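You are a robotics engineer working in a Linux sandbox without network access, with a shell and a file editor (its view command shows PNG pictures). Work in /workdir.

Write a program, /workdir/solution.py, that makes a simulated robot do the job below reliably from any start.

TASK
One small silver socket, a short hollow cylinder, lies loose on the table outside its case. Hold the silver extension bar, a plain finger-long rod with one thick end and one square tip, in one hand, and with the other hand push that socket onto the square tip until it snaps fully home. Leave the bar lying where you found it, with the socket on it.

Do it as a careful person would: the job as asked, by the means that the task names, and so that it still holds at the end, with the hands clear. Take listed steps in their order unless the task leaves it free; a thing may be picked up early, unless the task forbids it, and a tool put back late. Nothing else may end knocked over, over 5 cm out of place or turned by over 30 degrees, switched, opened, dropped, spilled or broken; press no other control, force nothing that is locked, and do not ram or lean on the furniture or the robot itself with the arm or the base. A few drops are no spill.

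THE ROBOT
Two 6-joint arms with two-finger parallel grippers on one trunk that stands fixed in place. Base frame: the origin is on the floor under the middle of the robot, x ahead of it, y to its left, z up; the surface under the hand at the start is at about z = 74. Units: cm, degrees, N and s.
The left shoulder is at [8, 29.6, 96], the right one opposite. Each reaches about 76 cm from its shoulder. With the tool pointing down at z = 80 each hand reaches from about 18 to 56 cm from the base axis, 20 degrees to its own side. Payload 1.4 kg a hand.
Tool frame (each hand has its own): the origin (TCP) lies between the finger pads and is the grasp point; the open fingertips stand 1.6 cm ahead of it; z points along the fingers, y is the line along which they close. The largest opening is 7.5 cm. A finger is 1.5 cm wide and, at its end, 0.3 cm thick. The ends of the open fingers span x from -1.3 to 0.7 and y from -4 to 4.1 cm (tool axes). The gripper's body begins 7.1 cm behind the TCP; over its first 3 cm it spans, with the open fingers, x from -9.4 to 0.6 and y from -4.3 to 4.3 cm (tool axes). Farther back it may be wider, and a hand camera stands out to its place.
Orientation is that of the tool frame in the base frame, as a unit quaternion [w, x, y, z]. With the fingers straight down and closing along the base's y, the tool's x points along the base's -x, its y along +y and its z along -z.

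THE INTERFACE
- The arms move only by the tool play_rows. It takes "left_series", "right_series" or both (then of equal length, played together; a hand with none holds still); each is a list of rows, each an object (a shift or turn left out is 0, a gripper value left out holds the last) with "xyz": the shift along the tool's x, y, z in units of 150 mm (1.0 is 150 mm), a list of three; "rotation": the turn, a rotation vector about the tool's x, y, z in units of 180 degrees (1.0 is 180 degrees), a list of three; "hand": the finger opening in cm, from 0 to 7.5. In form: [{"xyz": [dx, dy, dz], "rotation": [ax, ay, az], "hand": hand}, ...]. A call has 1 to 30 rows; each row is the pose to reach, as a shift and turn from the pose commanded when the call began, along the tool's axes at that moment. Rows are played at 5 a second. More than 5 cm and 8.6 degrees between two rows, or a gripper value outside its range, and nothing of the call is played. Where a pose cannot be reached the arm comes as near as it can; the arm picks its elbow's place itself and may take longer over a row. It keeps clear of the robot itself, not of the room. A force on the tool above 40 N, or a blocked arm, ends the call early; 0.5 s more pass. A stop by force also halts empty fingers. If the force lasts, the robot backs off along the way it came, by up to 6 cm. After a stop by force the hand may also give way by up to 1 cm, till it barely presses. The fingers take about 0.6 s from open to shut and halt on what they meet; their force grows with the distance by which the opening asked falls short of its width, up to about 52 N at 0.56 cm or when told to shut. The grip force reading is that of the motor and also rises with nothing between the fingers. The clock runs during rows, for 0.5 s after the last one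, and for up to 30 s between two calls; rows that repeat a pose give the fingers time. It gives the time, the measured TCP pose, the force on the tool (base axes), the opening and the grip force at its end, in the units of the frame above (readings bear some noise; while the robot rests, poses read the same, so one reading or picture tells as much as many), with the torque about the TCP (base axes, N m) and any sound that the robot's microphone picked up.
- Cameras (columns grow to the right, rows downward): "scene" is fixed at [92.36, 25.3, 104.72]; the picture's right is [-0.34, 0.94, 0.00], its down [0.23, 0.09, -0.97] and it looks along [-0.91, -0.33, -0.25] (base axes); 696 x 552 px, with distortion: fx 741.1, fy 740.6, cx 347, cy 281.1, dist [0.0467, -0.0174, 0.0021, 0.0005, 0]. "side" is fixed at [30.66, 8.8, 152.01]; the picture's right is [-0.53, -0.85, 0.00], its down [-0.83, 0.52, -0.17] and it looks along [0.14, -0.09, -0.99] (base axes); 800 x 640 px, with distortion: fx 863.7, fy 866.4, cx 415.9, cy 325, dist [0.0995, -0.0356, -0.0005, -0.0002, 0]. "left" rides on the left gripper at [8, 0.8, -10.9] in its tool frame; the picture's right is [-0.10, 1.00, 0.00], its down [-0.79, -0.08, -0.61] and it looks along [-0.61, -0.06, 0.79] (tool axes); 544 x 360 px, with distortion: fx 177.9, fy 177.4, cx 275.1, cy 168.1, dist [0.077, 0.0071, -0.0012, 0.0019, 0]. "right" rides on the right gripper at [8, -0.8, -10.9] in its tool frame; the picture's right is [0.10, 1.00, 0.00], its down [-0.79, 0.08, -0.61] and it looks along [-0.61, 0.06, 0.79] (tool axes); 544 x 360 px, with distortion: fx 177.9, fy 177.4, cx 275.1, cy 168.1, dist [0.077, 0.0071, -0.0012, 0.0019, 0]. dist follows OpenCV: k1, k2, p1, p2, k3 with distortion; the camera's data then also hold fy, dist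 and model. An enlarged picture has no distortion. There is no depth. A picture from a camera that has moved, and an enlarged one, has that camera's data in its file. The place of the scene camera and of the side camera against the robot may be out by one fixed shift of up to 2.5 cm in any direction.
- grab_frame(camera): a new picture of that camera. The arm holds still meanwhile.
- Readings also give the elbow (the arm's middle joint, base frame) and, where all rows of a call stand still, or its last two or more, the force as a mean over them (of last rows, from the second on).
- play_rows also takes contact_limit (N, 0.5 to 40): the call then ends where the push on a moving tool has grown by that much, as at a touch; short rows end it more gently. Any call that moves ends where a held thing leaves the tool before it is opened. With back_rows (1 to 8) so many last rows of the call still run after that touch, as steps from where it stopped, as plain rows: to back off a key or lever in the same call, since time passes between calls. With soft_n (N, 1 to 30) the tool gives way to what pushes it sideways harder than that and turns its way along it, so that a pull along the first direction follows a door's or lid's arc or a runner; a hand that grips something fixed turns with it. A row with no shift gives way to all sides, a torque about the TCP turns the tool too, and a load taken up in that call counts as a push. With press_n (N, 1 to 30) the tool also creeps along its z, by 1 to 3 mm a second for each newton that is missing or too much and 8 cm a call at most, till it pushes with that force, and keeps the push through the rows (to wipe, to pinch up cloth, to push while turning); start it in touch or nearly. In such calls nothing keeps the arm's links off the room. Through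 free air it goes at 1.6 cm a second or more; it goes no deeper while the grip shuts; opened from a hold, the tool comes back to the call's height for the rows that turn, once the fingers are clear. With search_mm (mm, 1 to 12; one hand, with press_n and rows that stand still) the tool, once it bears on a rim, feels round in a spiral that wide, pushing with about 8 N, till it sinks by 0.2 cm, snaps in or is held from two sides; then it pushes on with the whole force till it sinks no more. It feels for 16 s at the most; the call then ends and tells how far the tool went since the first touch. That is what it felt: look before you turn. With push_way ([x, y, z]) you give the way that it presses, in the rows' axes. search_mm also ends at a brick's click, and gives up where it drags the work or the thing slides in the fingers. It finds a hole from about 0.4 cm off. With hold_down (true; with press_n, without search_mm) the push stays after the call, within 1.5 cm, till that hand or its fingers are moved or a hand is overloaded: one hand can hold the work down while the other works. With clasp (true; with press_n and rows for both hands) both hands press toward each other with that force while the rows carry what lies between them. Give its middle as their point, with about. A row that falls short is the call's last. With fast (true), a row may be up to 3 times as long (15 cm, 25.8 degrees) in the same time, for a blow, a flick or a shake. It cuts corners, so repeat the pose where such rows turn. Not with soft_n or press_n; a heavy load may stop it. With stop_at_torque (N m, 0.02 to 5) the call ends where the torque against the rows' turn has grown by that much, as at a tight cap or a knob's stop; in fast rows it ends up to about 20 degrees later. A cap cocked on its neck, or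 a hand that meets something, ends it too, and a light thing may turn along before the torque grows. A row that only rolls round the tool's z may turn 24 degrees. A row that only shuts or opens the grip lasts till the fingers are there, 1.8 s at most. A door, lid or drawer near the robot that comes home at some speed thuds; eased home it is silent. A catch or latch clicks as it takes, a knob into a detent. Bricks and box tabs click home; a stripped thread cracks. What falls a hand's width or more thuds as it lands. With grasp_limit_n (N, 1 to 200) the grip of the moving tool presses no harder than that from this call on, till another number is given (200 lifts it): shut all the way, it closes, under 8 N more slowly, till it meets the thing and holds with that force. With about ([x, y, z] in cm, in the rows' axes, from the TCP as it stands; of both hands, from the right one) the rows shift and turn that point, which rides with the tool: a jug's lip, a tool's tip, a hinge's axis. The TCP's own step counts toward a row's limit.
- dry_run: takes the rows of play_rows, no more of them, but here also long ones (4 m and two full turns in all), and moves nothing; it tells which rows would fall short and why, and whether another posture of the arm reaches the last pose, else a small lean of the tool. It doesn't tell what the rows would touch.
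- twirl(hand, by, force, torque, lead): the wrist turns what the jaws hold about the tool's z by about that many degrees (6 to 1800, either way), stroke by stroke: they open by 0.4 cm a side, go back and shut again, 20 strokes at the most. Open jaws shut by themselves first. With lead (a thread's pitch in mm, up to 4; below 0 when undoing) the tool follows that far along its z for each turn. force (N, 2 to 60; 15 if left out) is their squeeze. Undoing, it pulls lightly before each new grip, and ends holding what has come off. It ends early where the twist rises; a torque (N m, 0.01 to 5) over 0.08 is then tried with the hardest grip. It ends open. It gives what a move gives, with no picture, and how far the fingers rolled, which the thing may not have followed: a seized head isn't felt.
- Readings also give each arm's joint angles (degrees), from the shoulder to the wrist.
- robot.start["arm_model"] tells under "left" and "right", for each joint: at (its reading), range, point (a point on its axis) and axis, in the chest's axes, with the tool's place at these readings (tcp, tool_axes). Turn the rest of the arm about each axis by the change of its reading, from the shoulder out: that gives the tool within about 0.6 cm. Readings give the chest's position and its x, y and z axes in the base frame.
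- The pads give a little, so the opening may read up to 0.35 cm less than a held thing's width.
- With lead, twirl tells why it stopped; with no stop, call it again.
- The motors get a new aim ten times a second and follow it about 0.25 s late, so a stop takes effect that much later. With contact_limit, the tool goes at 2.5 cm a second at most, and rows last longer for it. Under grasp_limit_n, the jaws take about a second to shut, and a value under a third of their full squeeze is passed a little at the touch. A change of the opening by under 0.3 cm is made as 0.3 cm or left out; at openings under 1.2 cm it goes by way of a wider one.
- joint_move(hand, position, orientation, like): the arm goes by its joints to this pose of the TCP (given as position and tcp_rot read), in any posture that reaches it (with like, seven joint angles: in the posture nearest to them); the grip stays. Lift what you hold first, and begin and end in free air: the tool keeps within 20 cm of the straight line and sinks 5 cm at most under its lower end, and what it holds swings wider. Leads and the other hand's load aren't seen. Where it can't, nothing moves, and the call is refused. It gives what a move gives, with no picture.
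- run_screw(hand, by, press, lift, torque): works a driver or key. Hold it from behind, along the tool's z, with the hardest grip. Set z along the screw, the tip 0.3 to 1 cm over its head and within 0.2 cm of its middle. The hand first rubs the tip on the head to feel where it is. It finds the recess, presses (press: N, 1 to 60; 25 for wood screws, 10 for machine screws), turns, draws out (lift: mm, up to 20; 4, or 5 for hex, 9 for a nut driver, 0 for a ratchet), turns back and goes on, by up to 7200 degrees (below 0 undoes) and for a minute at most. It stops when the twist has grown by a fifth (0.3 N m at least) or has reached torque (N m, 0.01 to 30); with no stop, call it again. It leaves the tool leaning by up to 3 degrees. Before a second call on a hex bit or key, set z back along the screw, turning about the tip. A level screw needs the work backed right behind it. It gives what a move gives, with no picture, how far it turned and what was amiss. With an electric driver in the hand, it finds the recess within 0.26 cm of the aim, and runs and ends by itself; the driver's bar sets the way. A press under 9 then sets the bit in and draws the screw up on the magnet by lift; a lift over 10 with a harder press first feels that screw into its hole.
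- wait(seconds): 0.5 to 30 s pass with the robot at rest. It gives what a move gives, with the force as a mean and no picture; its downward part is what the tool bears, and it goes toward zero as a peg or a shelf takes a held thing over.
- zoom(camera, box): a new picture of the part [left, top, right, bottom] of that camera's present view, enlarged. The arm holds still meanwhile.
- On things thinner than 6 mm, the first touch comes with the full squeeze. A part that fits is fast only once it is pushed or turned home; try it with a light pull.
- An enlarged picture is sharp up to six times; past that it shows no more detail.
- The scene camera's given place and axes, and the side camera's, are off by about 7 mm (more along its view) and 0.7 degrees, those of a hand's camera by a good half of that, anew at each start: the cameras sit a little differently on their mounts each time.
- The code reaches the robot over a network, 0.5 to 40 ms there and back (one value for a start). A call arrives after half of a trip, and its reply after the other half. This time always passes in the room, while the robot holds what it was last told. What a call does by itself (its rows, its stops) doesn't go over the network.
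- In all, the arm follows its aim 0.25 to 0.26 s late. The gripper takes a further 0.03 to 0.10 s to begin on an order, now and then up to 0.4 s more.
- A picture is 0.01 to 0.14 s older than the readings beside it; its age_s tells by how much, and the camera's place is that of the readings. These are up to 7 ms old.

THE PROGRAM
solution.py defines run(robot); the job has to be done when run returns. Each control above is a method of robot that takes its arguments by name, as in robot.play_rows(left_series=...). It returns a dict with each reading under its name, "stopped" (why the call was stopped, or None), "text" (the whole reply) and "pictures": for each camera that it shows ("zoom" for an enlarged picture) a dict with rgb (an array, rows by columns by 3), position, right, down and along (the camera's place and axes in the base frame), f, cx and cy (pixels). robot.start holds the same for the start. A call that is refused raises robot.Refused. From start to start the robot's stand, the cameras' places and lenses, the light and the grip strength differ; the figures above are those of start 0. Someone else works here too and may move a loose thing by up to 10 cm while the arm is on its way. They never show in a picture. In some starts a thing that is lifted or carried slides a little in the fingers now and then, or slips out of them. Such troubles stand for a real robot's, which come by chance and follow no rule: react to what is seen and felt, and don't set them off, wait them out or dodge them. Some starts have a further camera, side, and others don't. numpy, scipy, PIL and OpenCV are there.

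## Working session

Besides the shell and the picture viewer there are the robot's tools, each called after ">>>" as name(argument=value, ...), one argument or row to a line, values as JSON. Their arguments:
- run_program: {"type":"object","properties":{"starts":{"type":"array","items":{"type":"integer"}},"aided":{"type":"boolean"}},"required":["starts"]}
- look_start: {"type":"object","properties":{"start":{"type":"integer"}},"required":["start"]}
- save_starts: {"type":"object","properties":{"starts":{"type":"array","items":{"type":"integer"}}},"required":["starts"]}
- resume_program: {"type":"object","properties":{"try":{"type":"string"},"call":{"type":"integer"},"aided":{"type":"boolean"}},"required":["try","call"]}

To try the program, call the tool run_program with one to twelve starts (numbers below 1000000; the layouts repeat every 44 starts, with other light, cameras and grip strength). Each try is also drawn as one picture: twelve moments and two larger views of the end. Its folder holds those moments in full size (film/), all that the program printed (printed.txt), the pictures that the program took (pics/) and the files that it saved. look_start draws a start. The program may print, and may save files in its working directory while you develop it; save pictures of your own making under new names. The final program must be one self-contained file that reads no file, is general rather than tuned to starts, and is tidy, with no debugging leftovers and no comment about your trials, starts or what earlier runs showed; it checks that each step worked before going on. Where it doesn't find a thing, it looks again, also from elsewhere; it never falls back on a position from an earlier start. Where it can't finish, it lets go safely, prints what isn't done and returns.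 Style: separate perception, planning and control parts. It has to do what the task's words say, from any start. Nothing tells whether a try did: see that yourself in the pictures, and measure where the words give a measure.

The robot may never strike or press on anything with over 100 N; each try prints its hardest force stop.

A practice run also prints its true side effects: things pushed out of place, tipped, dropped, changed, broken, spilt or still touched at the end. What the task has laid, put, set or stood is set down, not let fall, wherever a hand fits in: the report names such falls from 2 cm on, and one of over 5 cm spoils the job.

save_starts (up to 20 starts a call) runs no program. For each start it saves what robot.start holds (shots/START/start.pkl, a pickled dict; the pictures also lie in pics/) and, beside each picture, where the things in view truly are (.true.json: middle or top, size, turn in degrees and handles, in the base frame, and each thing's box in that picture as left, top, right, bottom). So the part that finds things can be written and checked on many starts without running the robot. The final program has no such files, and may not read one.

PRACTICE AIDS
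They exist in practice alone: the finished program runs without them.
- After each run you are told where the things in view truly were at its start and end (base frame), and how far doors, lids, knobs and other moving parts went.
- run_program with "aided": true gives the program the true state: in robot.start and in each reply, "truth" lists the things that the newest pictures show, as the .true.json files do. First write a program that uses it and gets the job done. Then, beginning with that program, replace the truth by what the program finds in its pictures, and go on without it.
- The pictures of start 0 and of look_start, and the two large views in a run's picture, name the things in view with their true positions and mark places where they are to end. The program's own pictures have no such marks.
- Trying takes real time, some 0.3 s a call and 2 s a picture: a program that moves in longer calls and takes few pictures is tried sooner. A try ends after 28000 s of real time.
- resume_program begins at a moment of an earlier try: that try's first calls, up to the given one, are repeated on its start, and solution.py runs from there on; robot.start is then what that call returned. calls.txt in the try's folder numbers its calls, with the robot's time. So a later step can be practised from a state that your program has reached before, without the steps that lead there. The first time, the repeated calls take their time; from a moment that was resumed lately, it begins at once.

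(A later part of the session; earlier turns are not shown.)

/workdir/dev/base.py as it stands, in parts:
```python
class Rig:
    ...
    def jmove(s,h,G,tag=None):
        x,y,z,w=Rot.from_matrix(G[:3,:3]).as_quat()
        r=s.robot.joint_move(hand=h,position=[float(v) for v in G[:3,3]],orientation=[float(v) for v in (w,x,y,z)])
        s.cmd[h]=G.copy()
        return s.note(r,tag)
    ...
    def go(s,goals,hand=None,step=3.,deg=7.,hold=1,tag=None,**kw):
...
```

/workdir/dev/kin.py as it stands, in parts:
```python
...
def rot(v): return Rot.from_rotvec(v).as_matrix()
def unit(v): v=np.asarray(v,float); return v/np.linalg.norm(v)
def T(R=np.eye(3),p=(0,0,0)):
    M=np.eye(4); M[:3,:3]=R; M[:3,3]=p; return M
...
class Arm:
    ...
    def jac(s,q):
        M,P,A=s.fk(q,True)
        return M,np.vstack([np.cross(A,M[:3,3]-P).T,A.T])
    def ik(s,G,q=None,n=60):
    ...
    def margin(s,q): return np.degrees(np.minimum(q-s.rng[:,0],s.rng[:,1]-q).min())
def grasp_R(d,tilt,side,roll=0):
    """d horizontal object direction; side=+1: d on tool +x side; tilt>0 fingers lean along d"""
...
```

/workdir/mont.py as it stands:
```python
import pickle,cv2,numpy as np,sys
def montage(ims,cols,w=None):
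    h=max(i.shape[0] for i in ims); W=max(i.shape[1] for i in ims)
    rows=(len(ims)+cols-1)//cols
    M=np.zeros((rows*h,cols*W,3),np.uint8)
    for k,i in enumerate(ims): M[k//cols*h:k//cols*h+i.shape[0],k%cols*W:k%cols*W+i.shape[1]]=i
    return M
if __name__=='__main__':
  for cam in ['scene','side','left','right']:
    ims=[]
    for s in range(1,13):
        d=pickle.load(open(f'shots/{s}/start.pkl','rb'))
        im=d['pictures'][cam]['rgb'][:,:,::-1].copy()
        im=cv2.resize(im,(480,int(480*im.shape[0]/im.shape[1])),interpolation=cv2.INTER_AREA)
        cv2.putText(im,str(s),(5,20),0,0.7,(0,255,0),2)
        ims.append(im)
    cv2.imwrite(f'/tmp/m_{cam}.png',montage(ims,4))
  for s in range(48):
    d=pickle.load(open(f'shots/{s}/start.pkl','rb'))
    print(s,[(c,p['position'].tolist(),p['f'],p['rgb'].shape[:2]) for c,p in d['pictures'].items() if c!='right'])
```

>>> run_program(
  starts=[0,1],
)

```text
start 0: the program ran to its end; ended at 193 s after 198 calls; force stops 0; side effects: none; picture: runs/005_start0/film.png
truly, at the start (base frame, cm): extension bar middle [48.0, 1.2, 74.7], turned 0.0 degrees; 10 mm socket middle [44.7, -5.0, 74.8], turned -90.0 degrees; 2.1 mm hex key middle [54.8, -19.6, 74.4], turned -170.0 degrees; multimeter dial middle [58.6, 31.0, 77.9], turned to -60.0 degrees (shut -60.0, open 60.0); 2.2 mm hex key middle [56.6, -17.0, 75.7], turned -74.0 degrees; 3 mm hex key middle [56.7, -15.9, 75.7], turned -74.0 degrees; 2.5 mm hex key middle [56.7, -16.5, 75.7], turned -74.0 degrees; 2 mm hex key middle [56.7, -17.2, 75.7], turned -74.0 degrees; 1.5 mm hex key middle [56.8, -17.6, 75.7], turned -74.0 degrees; 1.3 mm hex key middle [56.8, -17.9, 75.7], turned -74.0 degrees; 4 mm hex key middle [55.8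, -19.0, 74.2], turned 8.0 degrees; hex key holder middle [58.0, -15.3, 74.9], turned -74.0 degrees; 4.5 mm hex key middle [57.7, -16.6, 75.2], turned -74.0 degrees; 5 mm hex key middle [57.8, -15.9, 75.2], turned -74.0 degrees; 3.5 mm hex key middle [57.8, -17.8, 75.2], turned -74.0 degrees; 6 mm hex key middle [57.8, -15.0, 75.2], turned -74.0 degrees
truly, at the end (base frame, cm): extension bar middle [48.0, 1.2, 74.7], turned 0.0 degrees; 10 mm socket middle [44.7, -5.0, 74.8], turned -90.0 degrees; 3 mm hex key middle [56.7, -15.9, 75.7], turned -74.0 degrees; 2.5 mm hex key middle [56.7, -16.5, 75.7], turned -74.0 degrees; 2.2 mm hex key middle [56.6, -17.0, 75.7], turned -74.0 degrees; 2.1 mm hex key middle [54.8, -19.6, 74.4], turned -170.0 degrees; 2 mm hex key middle [56.7, -17.2, 75.7], turned -74.0 degrees; 1.5 mm hex key middle [56.8, -17.6, 75.7], turned -74.0 degrees; 1.3 mm hex key middle [56.8, -17.9, 75.7], turned -74.0 degrees; hex key holder middle [58.0, -15.3, 74.9], turned -74.0 degrees; 6 mm hex key middle [57.8, -15.0, 75.2], turned -74.0 degrees; 5 mm hex key middle [57.8, -15.9, 75.2], turned -74.0 degrees; 4.5 mm hex key middle [57.7, -16.6, 75.2], turned -74.0 degrees; 4 mm hex key middle [55.8, -19.0, 74.2], turned 8.0 degrees; 3.5 mm hex key middle [57.8, -17.8, 75.2], turned -74.0 degrees; wall switch toggle middle [47.3, -36.4, 75.6], turned to -26.0 degrees (shut -26.0, open 26.0)
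truly, parts that move: multimeter dial turns from -60 (shut) to 60 (open) degrees: -60 at the start, -60 to -60 on the way, -60 at the end; wall switch toggle turns from -26 (shut) to 26 (open) degrees: -26 at the start, -26 to -26 on the way, -26 at the end
clock: 1.2
left_position: [40.01, 10.11, 91.71]
left_tcp_rot: [0.178, 0.681, 0.687, -0.182]
left_wrist_force: [5.2, -1.8, 0.9]
left_moment: [0.06, 0.05, 0.01]
left_width: 7.5
left_gripper_force: 0.0
left_joint angles: [24.5, 20.3, 0.0, 95.4, 51.4, 63.3, -61.9]
left_elbow: [16.19, 25.39, 120.8]
right_position: [36.81, -14.14, 92.15]
right_tcp_rot: [0.001, 0.0, 1.0, 0.004]
right_wrist_force: [1.0, -0.3, 1.2]
right_moment: [0.01, -0.01, 0.0]
right_width: 7.5
right_gripper_force: 0.0
right_joint angles: [24.1, 25.9, 0.0, 86.0, 67.8, 89.5, 24.0]
right_elbow: [18.3, -24.49, 119.8]
chest position: [-0.01, -0.0, 95.99]
chest axes: [[1.0, 0.0, 0.0], [0.0, 1.0, 0.0], [0.0, 0.0, 1.0]]
clock: 2.5
left_position: [40.0, 10.12, 91.7]
left_tcp_rot: [0.178, 0.681, 0.687, -0.183]
left_wrist_force: [3.8, -1.5, 0.5]
left_moment: [0.05, -0.02, 0.0]
left_width: 7.5
left_gripper_force: 0.0
left_joint angles: [24.5, 20.3, 0.0, 95.4, 51.4, 63.3, -61.9]
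left_elbow: [16.19, 25.39, 120.8]
right_position: [40.12, -10.18, 91.69]
right_tcp_rot: [0.178, -0.681, 0.687, 0.183]
right_wrist_force: [4.7, 2.0, -1.0]
right_moment: [-0.09, -0.01, -0.06]
right_width: 7.5
right_gripper_force: 0.0
right_joint angles: [24.3, 20.5, 0.0, 95.1, 51.6, 63.1, -62.1]
right_elbow: [16.28, -25.41, 120.69]
chest position: [-0.01, -0.0, 95.99]
chest axes: [[1.0, 0.0, 0.0], [0.0, 1.0, 0.0], [0.0, 0.0, 1.0]]

start 1: the program ran to its end; ended at 199 s after 198 calls; force stops 0; side effects: none; picture: runs/005_start1/film.png
truly, at the start (base frame, cm): extension bar middle [53.0, 6.2, 74.7], turned 0.0 degrees; 10 mm socket middle [49.7, 0.0, 74.8], turned -90.0 degrees; multimeter dial middle [63.6, 36.0, 77.9], turned to -60.0 degrees (shut -60.0, open 60.0); 2.1 mm hex key middle [59.8, -14.6, 74.4], turned -170.0 degrees; wall switch toggle middle [52.3, -31.4, 75.6], turned to -26.0 degrees (shut -26.0, open 26.0); 3 mm hex key middle [61.7, -10.9, 75.7], turned -74.0 degrees; 2.2 mm hex key middle [61.6, -12.0, 75.7], turned -74.0 degrees; 2.5 mm hex key middle [61.7, -11.5, 75.7], turned -74.0 degrees; 2 mm hex key middle [61.7, -12.2, 75.7], turned -74.0 degrees; 1.5 mm hex key middle [61.8, -12.6, 75.7], turned -74.0 degrees; 1.3 mm hex key middle [61.8, -12.9, 75.7], turned -74.0 degrees; multimeter middle [65.0, 36.0, 75.7], turned -90.0 degrees; 4 mm hex key middle [60.8, -14.0, 74.2], turned 8.0 degrees; hex key holder middle [63.0, -10.3, 74.9], turned -74.0 degrees; wall switch middle [53.7, -32.1, 75.6], turned -98.0 degrees; 4.5 mm hex key middle [62.7, -11.6, 75.2], turned -74.0 degrees
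truly, at the end (base frame, cm): extension bar middle [53.0, 6.2, 74.7], turned 0.0 degrees; 10 mm socket middle [49.7, 0.0, 74.8], turned -90.0 degrees; 2.1 mm hex key middle [59.8, -14.6, 74.4], turned -170.0 degrees; 2.2 mm hex key middle [61.6, -12.0, 75.7], turned -74.0 degrees; 2 mm hex key middle [61.7, -12.2, 75.7], turned -74.0 degrees; 2.5 mm hex key middle [61.7, -11.5, 75.7], turned -74.0 degrees; 1.5 mm hex key middle [61.8, -12.6, 75.7], turned -74.0 degrees; 3 mm hex key middle [61.7, -10.9, 75.7], turned -74.0 degrees; 1.3 mm hex key middle [61.8, -12.9, 75.7], turned -74.0 degrees; 4 mm hex key middle [60.8, -14.0, 74.2], turned 8.0 degrees; hex key holder middle [63.0, -10.3, 74.9], turned -74.0 degrees; 4.5 mm hex key middle [62.7, -11.6, 75.2], turned -74.0 degrees; wall switch toggle middle [52.3, -31.4, 75.6], turned to -26.0 degrees (shut -26.0, open 26.0); 3.5 mm hex key middle [62.8, -12.8, 75.2], turned -74.0 degrees; 5 mm hex key middle [62.8, -10.9, 75.2], turned -74.0 degrees; 6 mm hex key middle [62.8, -10.0, 75.2], turned -74.0 degrees
truly, parts that move: multimeter dial turns from -60 (shut) to 60 (open) degrees: -60 at the start, -60 to -60 on the way, -60 at the end; wall switch toggle turns from -26 (shut) to 26 (open) degrees: -26 at the start, -26 to -26 on the way, -26 at the end
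clock: 1.3
left_position: [40.14, 10.09, 92.54]
left_tcp_rot: [0.188, 0.681, 0.685, -0.179]
left_wrist_force: [0.3, -0.6, 1.2]
left_moment: [0.05, 0.01, 0.1]
left_width: 7.5
left_gripper_force: 0.2
left_joint angles: [24.4, 19.2, 0.0, 95.2, 51.4, 63.2, -61.9]
left_elbow: [15.71, 25.59, 120.89]
right_position: [26.49, -6.21, 95.9]
right_tcp_rot: [-0.001, -0.002, 1.0, 0.004]
right_wrist_force: [-0.3, -0.4, 0.5]
right_moment: [0.03, -0.03, 0.03]
right_width: 7.5
right_gripper_force: 0.0
right_joint angles: [43.5, 15.7, 0.0, 91.5, 72.5, 89.6, 43.3]
right_elbow: [12.61, -23.68, 121.4]
chest position: [-0.0, -0.0, 96.0]
chest axes: [[1.0, 0.0, 0.0], [0.0, 1.0, 0.0], [0.0, 0.0, 1.0]]
clock: 2.6
left_position: [40.13, 10.09, 92.52]
left_tcp_rot: [0.188, 0.681, 0.685, -0.179]
left_wrist_force: [-1.0, -0.1, 1.6]
left_moment: [0.05, 0.05, 0.03]
left_width: 7.5
left_gripper_force: 0.1
left_joint angles: [24.4, 19.2, 0.0, 95.2, 51.4, 63.2, -62.0]
left_elbow: [15.71, 25.59, 120.89]
right_position: [40.13, -10.0, 92.45]
right_tcp_rot: [0.187, -0.682, 0.684, 0.18]
right_wrist_force: [-1.0, 0.2, 0.0]
right_moment: [-0.05, 0.0, -0.06]
right_width: 7.5
right_gripper_force: 0.1
right_joint angles: [24.5, 19.3, 0.0, 95.3, 51.3, 63.2, -61.9]
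right_elbow: [15.69, -25.6, 120.9]
chest position: [-0.0, -0.0, 96.0]
chest axes: [[1.0, 0.0, 0.0], [0.0, 1.0, 0.0], [0.0, 0.0, 1.0]]
```

```bash
cd /workdir/dev && python3 -c "import matplotlib" ; cat > plot.py <<'E'
import numpy as np,cv2
def plot(series,w=400,h=300,title=''):
    im=np.full((h,w,3),255,np.uint8)
    X=np.concatenate([s[0] for s in series]);Y=np.concatenate([s[1] for s in series])
    x0,x1,y0,y1=X.min(),X.max()+1e-9,Y.min(),Y.max()+1e-9
    cols=[(200,0,0),(0,0,220),(0,150,0),(0,140,220),(150,0,150),(0,0,0)]
    f=lambda x,y:(int(40+(x-x0)/(x1-x0)*(w-50)),int(h-20-(y-y0)/(y1-y0)*(h-45)))
    if y0<0<y1: cv2.line(im,f(x0,0),f(x1,0),(200,200,200))
    if x0<0<x1: cv2.line(im,f(0,y0),f(0,y1),(200,200,200))
    for s,c in zip(series,cols*5):
        P=[f(a,b) for a,b in zip(*s[:2])]
        if len(s)<3: cv2.polylines(im,[np.array(P)],False,c,1,cv2.LINE_AA)
        for p in P: cv2.circle(im,p,2,c,-1)
    cv2.putText(im,f'{title} x[{x0:.2f},{x1:.2f}] y[{y0:.2f},{y1:.2f}]',(5,14),0,0.42,(0,0,0),1,cv2.LINE_AA)
    return im
E
cat > a1.py <<'E'
from kin import *; from plot import *; import sys; sys.path.append('..'); from mont import montage
def pose(r,h):
    w,x,y,z=r[h+'_tcp_rot']; return T(Rot.from_quat([x,y,z,w]).as_matrix(),r[h+'_position'])
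S={j:[] for j in range(6)}
np.set_printoptions(precision=2,suppress=True,linewidth=200)
for s in (0,1):
    log,st=pickle.load(open(f'../runs/005_start{s}/log.pkl','rb'))
    for h in ('left','right'):
        A=Arm(st,h); err=[]
        for j in range(6):
            X=[];Y=[]
            for e in log:
                if e['tag'][0]=='stair' and e['tag'][1]==j:
                    qc=A.ik(e['cmd'][h])[0]; qm=A.ik(pose(e['r'],h))[0]; qr=np.array(e['r'][h+'_joint angles'])[A.idx]
                    X.append(e['tag'][2]);Y.append(np.degrees(qm-qc)[j]+X[-1]); err.append(np.degrees(qm)-qr)
            S[j].append((np.array(X),np.array(Y)))
        print(np.mean(err,0),np.std(err,0))
        print([e['r'][h+'_position'] for e in log[-5:]])
cv2.imwrite('/tmp/a.png',montage([plot(S[j],500,380,title=f'j{j+1}') for j in range(6)],3))
E
python3 a1.py
```

```text
[-0.01 -0.01 -0.02  0.02 -0.    0.  ] [0.04 0.05 0.08 0.09 0.06 0.06]
[[40.1, 10.02, 92.0], [40.1, 10.02, 92.0], [40.1, 10.02, 91.99], [40.1, 10.02, 91.99], [40.1, 10.02, 91.99]]
[-0.01  0.02 -0.06  0.04  0.   -0.03] [0.04 0.06 0.08 0.08 0.06 0.07]
[[40.06, -10.0, 92.03], [40.06, -9.99, 92.01], [40.06, -9.99, 92.01], [40.06, -10.0, 92.0], [40.05, -10.0, 92.0]]
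[-0.02 -0.04  0.05 -0.01 -0.   -0.01] [0.04 0.06 0.08 0.09 0.06 0.06]
[[40.13, 9.91, 92.05], [40.13, 9.91, 92.05], [40.13, 9.91, 92.05], [40.13, 9.91, 92.05], [40.12, 9.91, 92.04]]
[ 0.    0.02 -0.04  0.03 -0.01 -0.01] [0.04 0.05 0.08 0.08 0.06 0.07]
[[40.11, -9.96, 92.0], [40.1, -9.97, 91.99], [40.09, -9.97, 91.98], [40.08, -9.98, 91.97], [40.07, -9.98, 91.96]]Traceback (most recent call last):
  File "<string>", line 1, in <module>
    import matplotlib
ModuleNotFoundError: No module named 'matplotlib'
```

View /tmp/a.png

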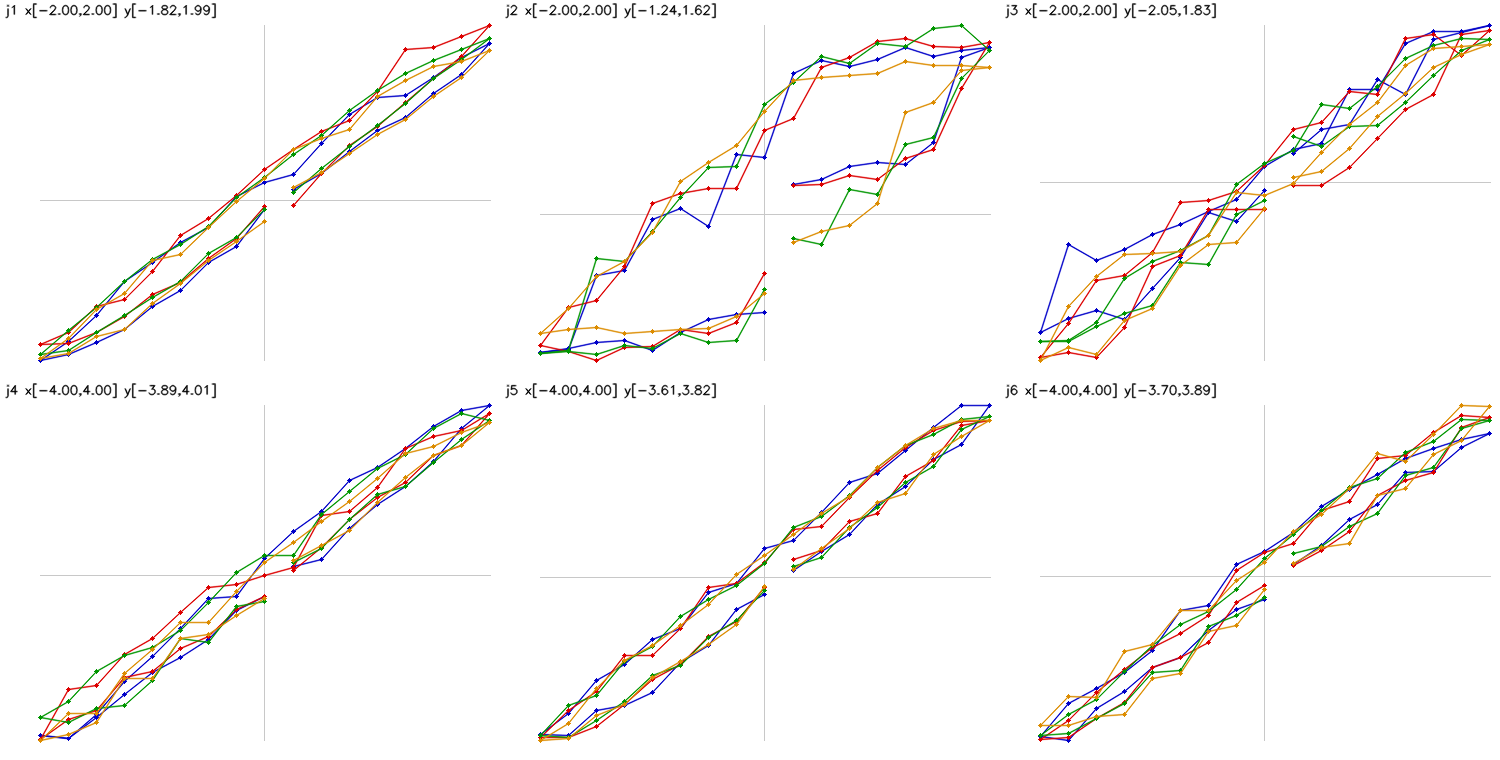

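View /workdir/runs/005_start0/film.png

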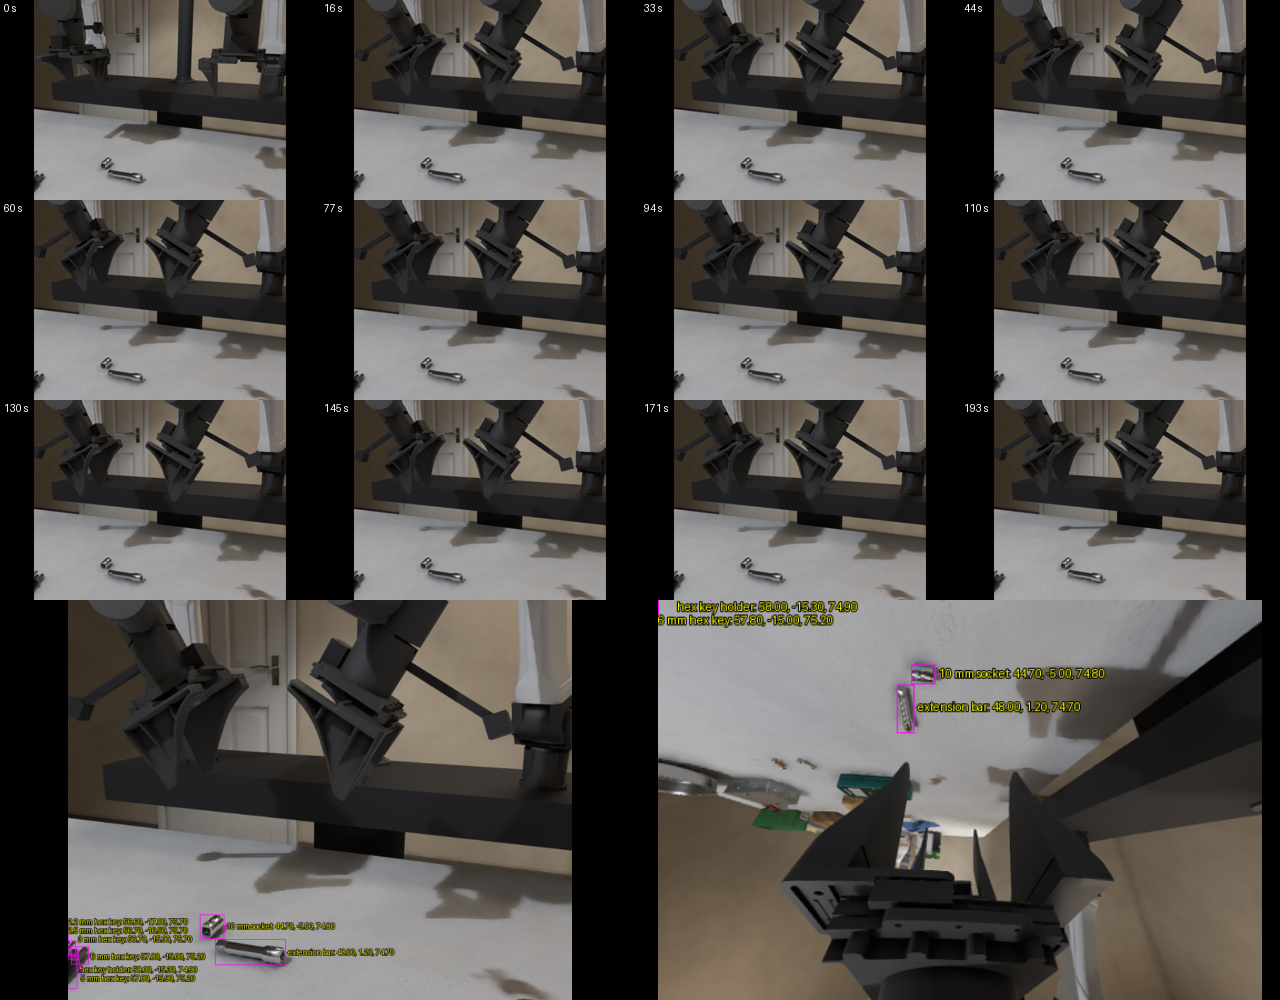

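```bash
cd /workdir/dev && cat > e2.py <<'E'
def proj(c,p):
    v=np.array(p)-c['position']; z=v@c['along']
    return c['cx']+c['f']*(v@c['right'])/z, c['cy']+c['f']*(v@c['down'])/z
def zoom_at(robot,cam,c,p,mag):
    u,v=proj(c,p); H,W=c['rgb'].shape[:2]; w,h=W/mag/2,H/mag/2
    u=np.clip(u,w,W-w); v=np.clip(v,h,H-h)
    return robot.zoom(camera=cam,box=[float(u-w),float(v-h),float(u+w),float(v+h)])
def run(robot):
    R=Rig(robot); sc=robot.start['pictures']['scene']
    P=np.array([45,8,sc['position'][2]-12]); v=unit(sc['position']-P)
    z=unit(np.array([0,0,-1.])+v[2]*v); x=np.cross(v,z)
    if x[1]<0: x=-x
    G=T(np.c_[x,np.cross(z,x),z],P)
    R.go({'right':T(R.cmd['right'][:3,:3],[35,-25,95])})
    R.jmove('left',G); R.go({'left':G},hand={'left':0},hold=5)
    zoom_at(robot,'scene',sc,P-3*z-2*x,3); zoom_at(robot,'scene',sc,P,6); print(R.pose('left').round(3).tolist())
    for w in (7.5,4,1.6,0):
        R.go({'left':G},hand={'left':w},hold=5); print(R.last['left_width'])
        robot.zoom(camera='left',box=[275-68,165-45,275+68,165+45])
    GL=T(grasp_R((0,-1,0),25,-1,0),[48,4.5,79]); GR=T(grasp_R((1,0,0),25,-1,0),[44,-5,79])
    R.go({'left':GL},hand={'left':3.5},hold=3)
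    c=robot.grab_frame(camera='left')['pictures']['left']
    zoom_at(robot,'left',c,[48,1.2,74.7],4); zoom_at(robot,'left',c,[48,1.2,74.7],6);zoom_at(robot,'scene',sc,[48,2,76],4)
    R.go({'left':T(GL[:3,:3],[42,20,92])},hold=3)
    R.go({'right':T(GR[:3,:3],[42,-8,85])},hand={'right':3.5}); R.go({'right':GR},hold=3)
    c=robot.grab_frame(camera='right')['pictures']['right']
    zoom_at(robot,'right',c,[44.7,-5,74.8],6); zoom_at(robot,'scene',sc,[44.7,-5,76],4)
E
cat kin.py base.py e2.py > ../solution.py
```

```text
(no output)
```

>>> run_program(
  starts=[0],
)

```text
start 0: the program ran to its end; ended at 22 s after 24 calls; force stops 0; side effects: none; picture: runs/006_start0/film.png
truly, at the start (base frame, cm): extension bar middle [48.0, 1.2, 74.7], turned 0.0 degrees; 10 mm socket middle [44.7, -5.0, 74.8], turned -90.0 degrees; 2.1 mm hex key middle [54.8, -19.6, 74.4], turned -170.0 degrees; multimeter dial middle [58.6, 31.0, 77.9], turned to -60.0 degrees (shut -60.0, open 60.0); 2.2 mm hex key middle [56.6, -17.0, 75.7], turned -74.0 degrees; 3 mm hex key middle [56.7, -15.9, 75.7], turned -74.0 degrees; 2.5 mm hex key middle [56.7, -16.5, 75.7], turned -74.0 degrees; 2 mm hex key middle [56.7, -17.2, 75.7], turned -74.0 degrees; 1.5 mm hex key middle [56.8, -17.6, 75.7], turned -74.0 degrees; 1.3 mm hex key middle [56.8, -17.9, 75.7], turned -74.0 degrees; 4 mm hex key middle [55.8, -19.0, 74.2], turned 8.0 degrees; hex key holder middle [58.0, -15.3, 74.9], turned -74.0 degrees; 4.5 mm hex key middle [57.7, -16.6, 75.2], turned -74.0 degrees; 5 mm hex key middle [57.8, -15.9, 75.2], turned -74.0 degrees; 3.5 mm hex key middle [57.8, -17.8, 75.2], turned -74.0 degrees; 6 mm hex key middle [57.8, -15.0, 75.2], turned -74.0 degrees
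truly, at the end (base frame, cm): extension bar middle [48.0, 1.2, 74.7], turned 0.0 degrees; 10 mm socket middle [44.7, -5.0, 74.8], turned -90.0 degrees; 3 mm hex key middle [56.7, -15.9, 75.7], turned -74.0 degrees; 2.5 mm hex key middle [56.7, -16.5, 75.7], turned -74.0 degrees; 2.2 mm hex key middle [56.6, -17.0, 75.7], turned -74.0 degrees; 6 mm hex key middle [57.8, -15.0, 75.2], turned -74.0 degrees; 2 mm hex key middle [56.7, -17.2, 75.7], turned -74.0 degrees; hex key holder middle [58.0, -15.3, 74.9], turned -74.0 degrees; 5 mm hex key middle [57.8, -15.9, 75.2], turned -74.0 degrees; 2.1 mm hex key middle [54.8, -19.6, 74.4], turned -170.0 degrees; 1.5 mm hex key middle [56.8, -17.6, 75.7], turned -74.0 degrees; 4.5 mm hex key middle [57.7, -16.6, 75.2], turned -74.0 degrees; 1.3 mm hex key middle [56.8, -17.9, 75.7], turned -74.0 degrees; 3.5 mm hex key middle [57.8, -17.8, 75.2], turned -74.0 degrees; 4 mm hex key middle [55.8, -19.0, 74.2], turned 8.0 degrees; multimeter dial middle [58.6, 31.0, 77.9], turned to -60.0 degrees (shut -60.0, open 60.0)
truly, parts that move: multimeter dial turns from -60 (shut) to 60 (open) degrees: -60 at the start, -60 to -60 on the way, -60 at the end; wall switch toggle turns from -26 (shut) to 26 (open) degrees: -26 at the start, -26 to -26 on the way, -26 at the end
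[[-0.34, 0.914, 0.221, 44.81], [0.94, 0.332, 0.073, 7.84], [-0.007, 0.233, -0.973, 92.89], [0.0, 0.0, 0.0, 1.0]]
7.5
4.0
1.6
0.0
```

```bash
cd /workdir; cat > dev/m.py <<'E'
import sys,glob,cv2,numpy as np,os
sys.path.append('/workdir'); from mont import montage
# usage: m.py cols width files...
cols=int(sys.argv[1]); w=int(sys.argv[2]); ims=[]
for f in sys.argv[3:]:
    im=cv2.imread(f); im=cv2.resize(im,(w,int(w*im.shape[0]/im.shape[1])),interpolation=cv2.INTER_AREA if w<im.shape[1] else cv2.INTER_CUBIC)
    cv2.putText(im,f.split('/')[-3][-8:]+' '+os.path.basename(f)[:-4] if f.count('/')>1 else f,(4,14),0,0.45,(0,255,0),1,cv2.LINE_AA); ims.append(im)
cv2.imwrite('/tmp/a.png',montage(ims,cols))
E
ls runs/006_start0/pics/*.png | tr '\n' ' '; python3 dev/m.py 3 600 runs/006_start0/pics/*zoom.png runs/006_start0/pics/01[0-9]_left.png
```

```text
runs/006_start0/pics/000_left.png runs/006_start0/pics/000_right.png runs/006_start0/pics/000_scene.png runs/006_start0/pics/000_side.png runs/006_start0/pics/004_zoom.png runs/006_start0/pics/005_zoom.png runs/006_start0/pics/008_zoom.png runs/006_start0/pics/010_zoom.png runs/006_start0/pics/012_zoom.png runs/006_start0/pics/015_zoom.png runs/006_start0/pics/017_left.png runs/006_start0/pics/018_zoom.png runs/006_start0/pics/019_zoom.png runs/006_start0/pics/020_zoom.png runs/006_start0/pics/025_right.png runs/006_start0/pics/026_zoom.png runs/006_start0/pics/027_zoom.png 
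```

View /tmp/a.png

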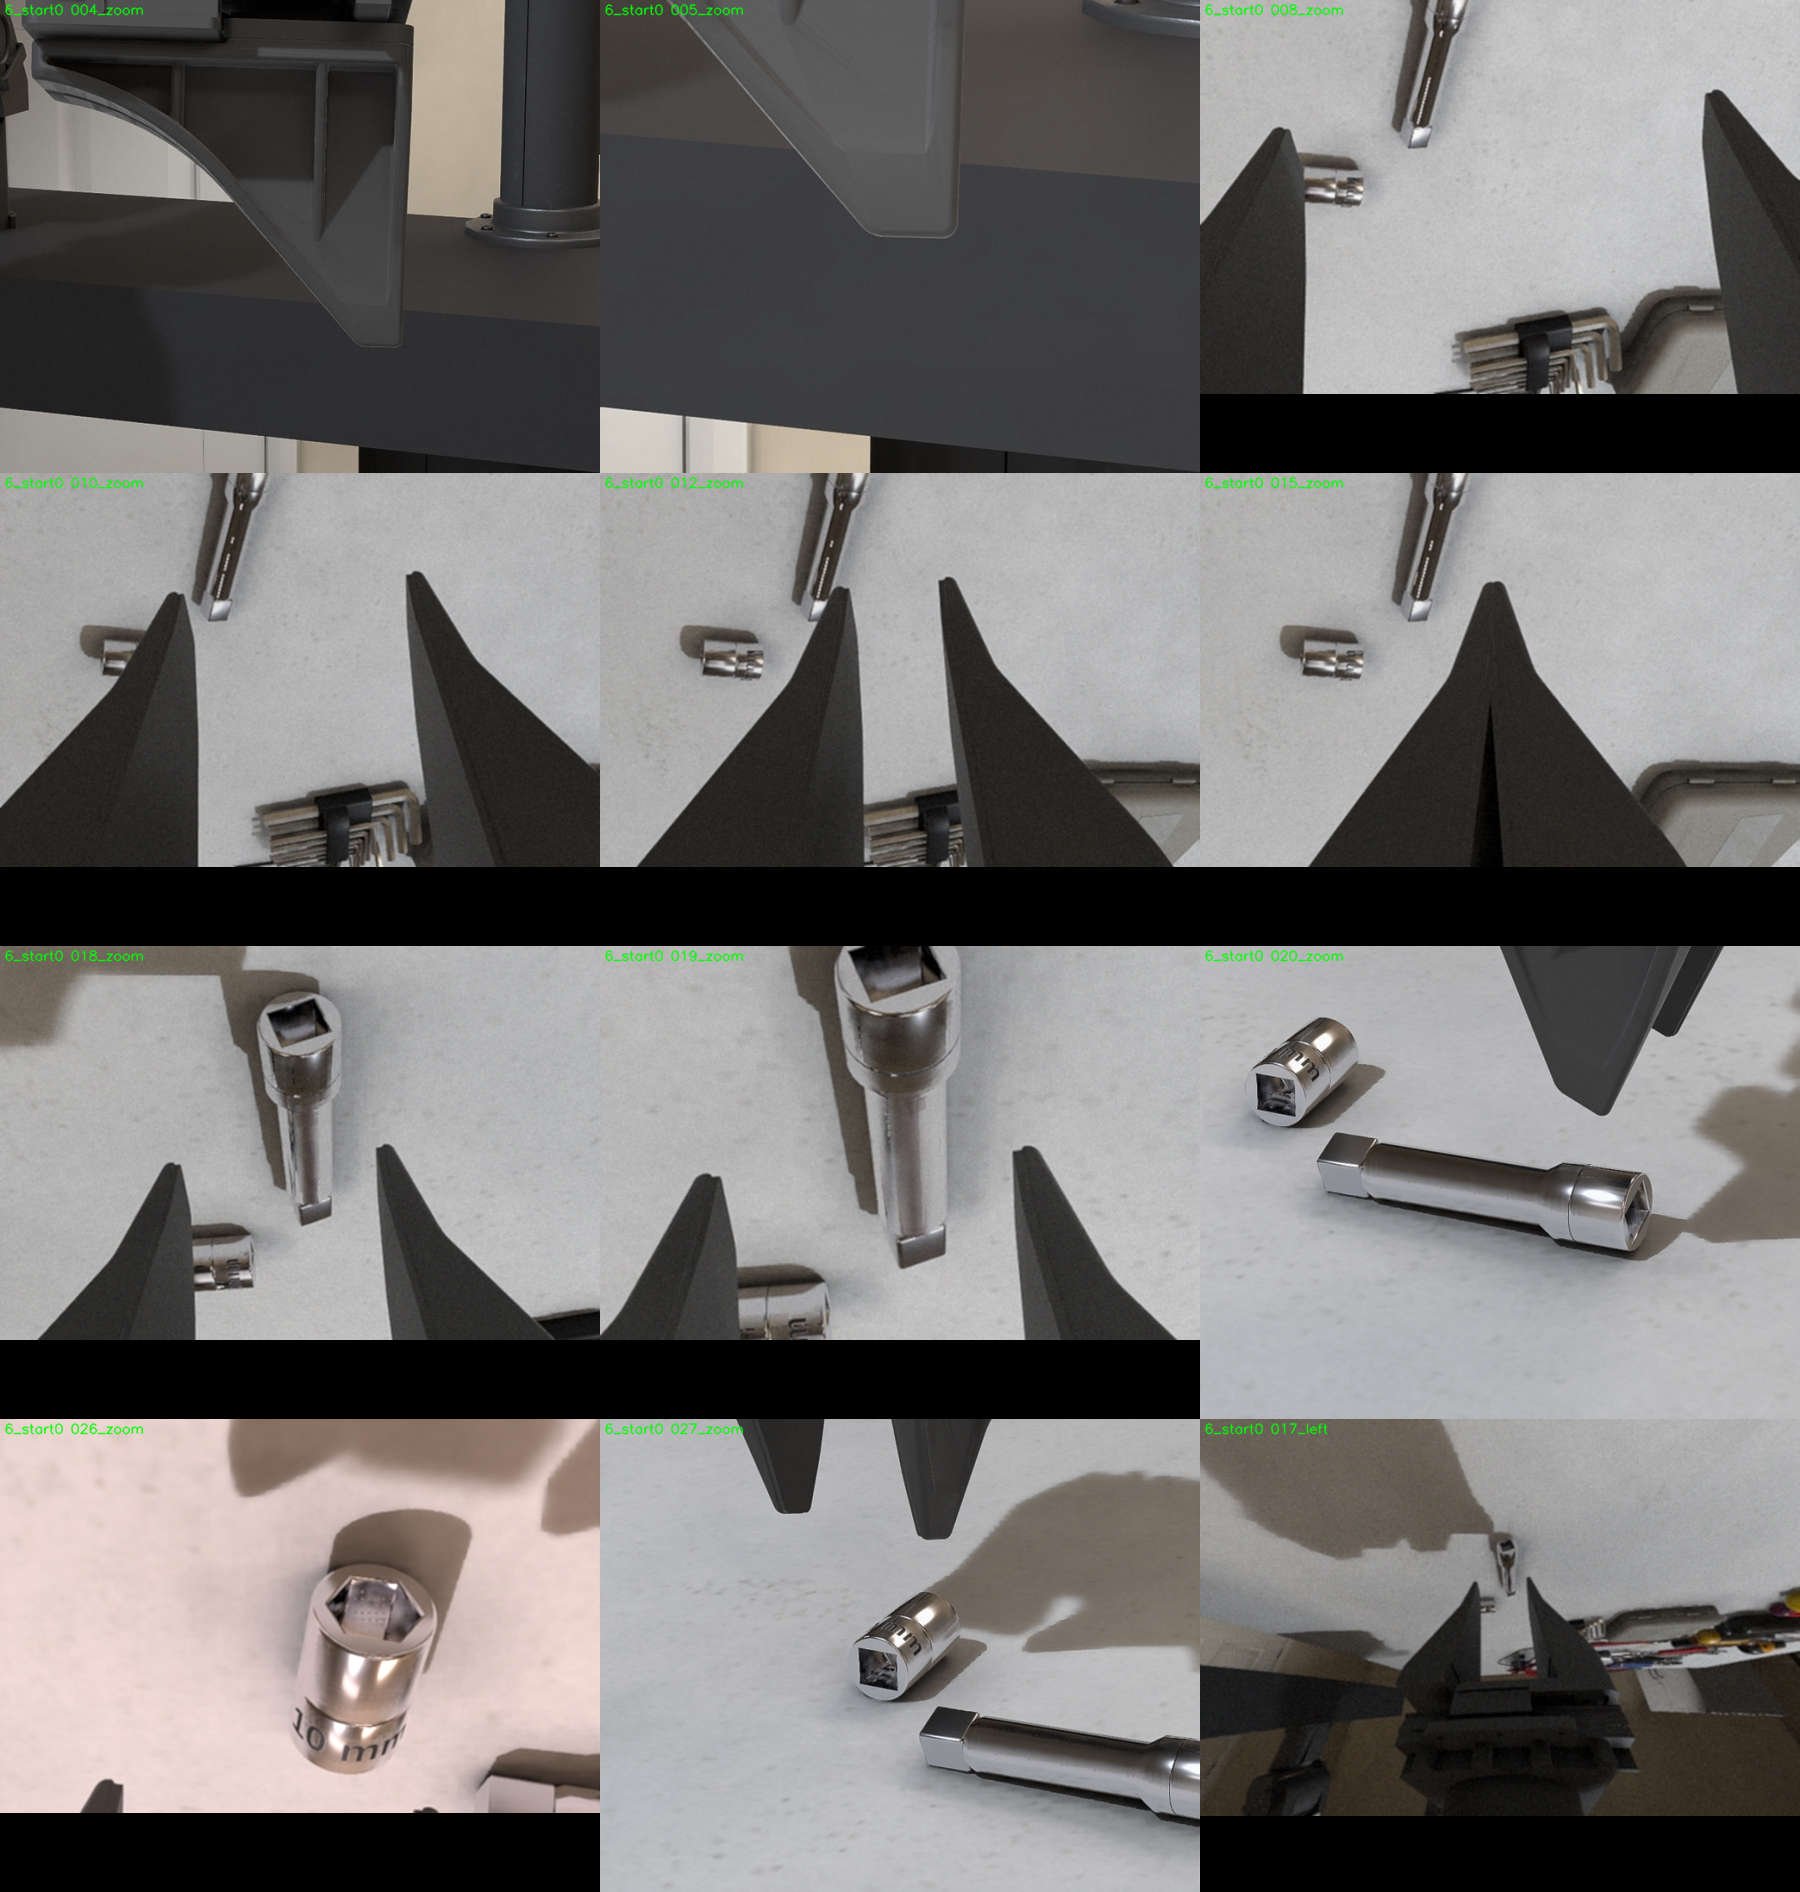

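```bash
cd /workdir; python3 -c "
from mont import *
a=cv2.imread('runs/004_start0/pics/002_zoom.png'); b=cv2.imread('runs/006_start0/pics/020_zoom.png')
R=lambda i,s:cv2.resize(i,None,fx=s,fy=s,interpolation=cv2.INTER_CUBIC)
cv2.imwrite('/tmp/a.png',montage([R(a[200:420,540:750],3),R(a[180:400,260:470],3),R(b[190:400,340:550],3),R(b[160:380,100:310],3)],2))"; cat runs/004_start0/pics/002_zoom.json runs/006_start0/pics/020_zoom.json
```

```text
{"position": [30.66, 8.8, 152.01], "right": [-0.5324, -0.8465, 0.0], "down": [-0.8344, 0.5248, -0.1687], "along": [0.1428, -0.0898, -0.9857], "f": 4937.9, "cx": 427.9, "cy": 678.1, "age_s": 0.071}{"position": [92.36, 25.3, 104.72], "right": [-0.3412, 0.94, 0.0], "down": [0.2341, 0.085, -0.9685], "along": [-0.9104, -0.3304, -0.249], "f": 2978.0, "cx": 711.3, "cy": -531.4, "age_s": 0.08}
```

View /tmp/a.png

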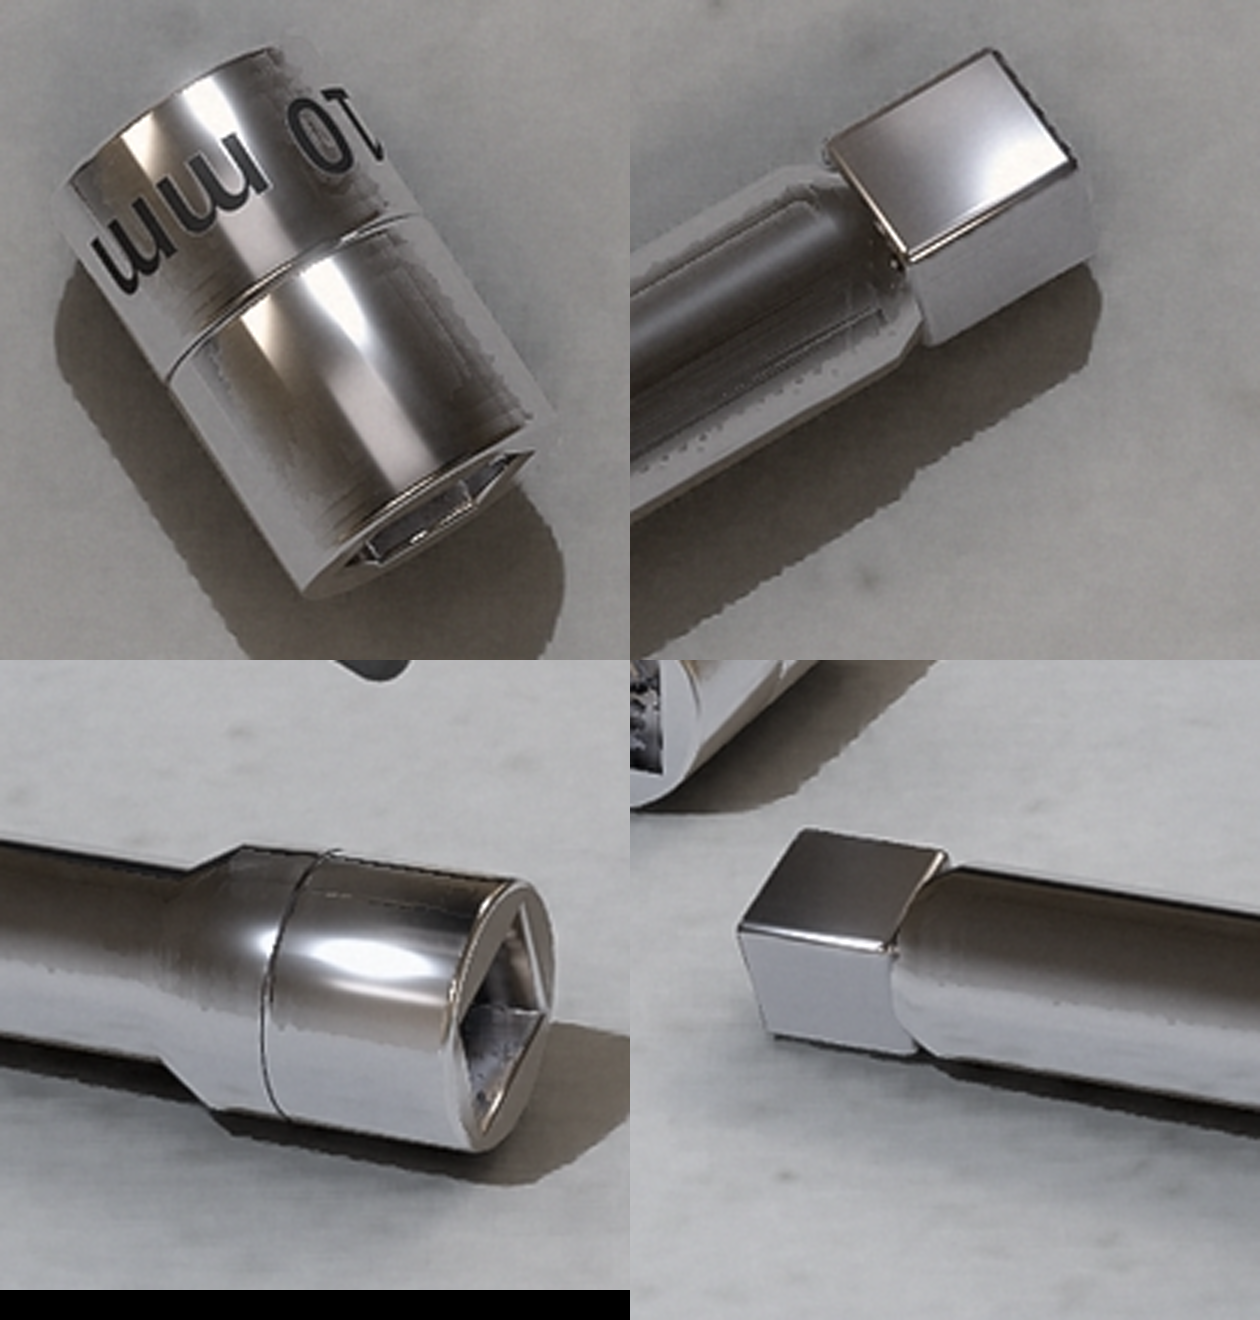

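```bash
cd /workdir/dev && cat > t2.py <<'E'
from kin import *
st=pickle.load(open('../shots/0/start.pkl','rb'))
A={h:Arm(st,h) for h in ('left','right')}
for z in (81,):
 for x in (28,34,40):
  for yaw in (-30,-15,0,15,30):
    d=rot(np.radians([0,0,yaw]))@np.array([0,-1,0.])
    out=[]
    for rho in range(-60,121,15):
        R=grasp_R(d,28,-1,rho)
        G=T(R,np.array([x,0,z])-4*d)
        q,e=A['left'].ik(G)
        out.append(f'{rho}:{int(A["left"].margin(q)) if e<0.1 else "-"}')
    print(z,x,yaw,' '.join(out))
print(grasp_R((0,-1,0),28,-1,60))
E
python3 t2.py
```

```text
81 28 -30 -60:- -45:- -30:9 -15:31 0:41 15:42 30:29 45:16 60:4 75:- 90:- 105:- 120:-
81 28 -15 -60:- -45:2 -30:24 -15:44 0:53 15:38 30:26 45:15 60:6 75:- 90:- 105:- 120:-
81 28 0 -60:- -45:21 -30:40 -15:57 0:46 15:35 30:26 45:19 60:15 75:- 90:- 105:- 120:-
81 28 15 -60:24 -45:37 -30:48 -15:49 0:42 15:35 30:30 45:27 60:25 75:14 90:- 105:- 120:-
81 28 30 -60:24 -45:37 -30:46 -15:42 0:39 15:38 30:38 45:39 60:26 75:12 90:- 105:- 120:-
81 34 -30 -60:- -45:- -30:- -15:20 0:34 15:35 30:35 45:27 60:16 75:- 90:- 105:- 120:-
81 34 -15 -60:- -45:- -30:10 -15:34 0:52 15:50 30:36 45:24 60:12 75:- 90:- 105:- 120:-
81 34 0 -60:- -45:5 -30:28 -15:48 0:59 15:46 30:34 45:26 60:19 75:- 90:- 105:- 120:-
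81 34 15 -60:6 -45:29 -30:47 -15:59 0:53 15:44 30:37 45:32 60:28 75:5 90:- 105:- 120:-
81 34 30 -60:24 -45:36 -30:50 -15:55 0:50 15:46 30:43 45:42 60:31 75:19 90:- 105:- 120:-
81 40 -30 -60:- -45:- -30:- -15:5 0:29 15:29 30:29 45:29 60:27 75:- 90:- 105:- 120:-
81 40 -15 -60:- -45:- -30:- -15:21 0:46 15:47 30:46 45:35 60:21 75:- 90:- 105:- 120:-
81 40 0 -60:- -45:- -30:13 -15:37 0:58 15:58 30:45 45:35 60:23 75:- 90:- 105:- 120:-
81 40 15 -60:- -45:12 -30:34 -15:52 0:67 15:56 30:46 45:39 60:34 75:6 90:- 105:- 120:-
81 40 30 -60:24 -45:36 -30:49 -15:62 0:62 15:56 30:51 45:48 60:38 75:26 90:- 105:- 120:-
[[ 0.4065743   0.5         0.76465505]
 [ 0.88294759  0.         -0.46947156]
 [-0.23473578  0.8660254  -0.4414738 ]]
```

```bash
cd /workdir/dev && cat > a2.py <<'E'
from kin import *
def pose(r,h):
    w,x,y,z=r[h+'_tcp_rot']; return T(Rot.from_quat([x,y,z,w]).as_matrix(),r[h+'_position'])
np.set_printoptions(precision=2,suppress=True,linewidth=200)
for s in (0,1):
    log,st=pickle.load(open(f'../runs/005_start{s}/log.pkl','rb'))
    for h in ('left','right'):
        A=Arm(st,h); E=[];Tq=[]
        for e in log[2:]:
            qc=A.ik(e['cmd'][h])[0]; qr=np.radians(np.array(e['r'][h+'_joint angles'])[A.idx])
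            M,J=A.jac(qr); J[:3]/=100
            Tq.append(J.T@np.r_[e['r'][h+'_wrist_force'],e['r'][h+'_moment']]); E.append(qc-qr)
        E=np.array(E);Tq=np.array(Tq)
        print(h,'kp',np.array([np.polyfit(E[:,j],Tq[:,j],1)[0] for j in range(6)]),'off',np.array([np.polyfit(E[:,j],Tq[:,j],1)[1] for j in range(6)]),'corr',np.array([np.corrcoef(E[:,j],Tq[:,j])[0,1] for j in range(6)]))
E
python3 a2.py
```

```text
left kp [-25.02 -12.84 -26.19 -29.35 -10.38  -3.02] off [0.   0.05 0.08 0.11 0.01 0.01] corr [-0.16 -0.19 -0.1  -0.22 -0.33 -0.12]
right kp [-22.49 -25.04 -33.84 -33.71  -8.52  -1.08] off [-0.02  0.08  0.05  0.12  0.01  0.01] corr [-0.18 -0.38 -0.18 -0.28 -0.27 -0.05]
left kp [-36.94 -14.05 -59.72 -50.25  -7.26  -3.63] off [ 0.02  0.01  0.29  0.18 -0.01  0.03] corr [-0.24 -0.23 -0.2  -0.41 -0.23 -0.13]
right kp [-43.32 -15.74 -85.03 -24.47  -5.22  -1.89] off [-0.02  0.01 -0.    0.1   0.02  0.01] corr [-0.28 -0.26 -0.28 -0.2  -0.15 -0.08]
```

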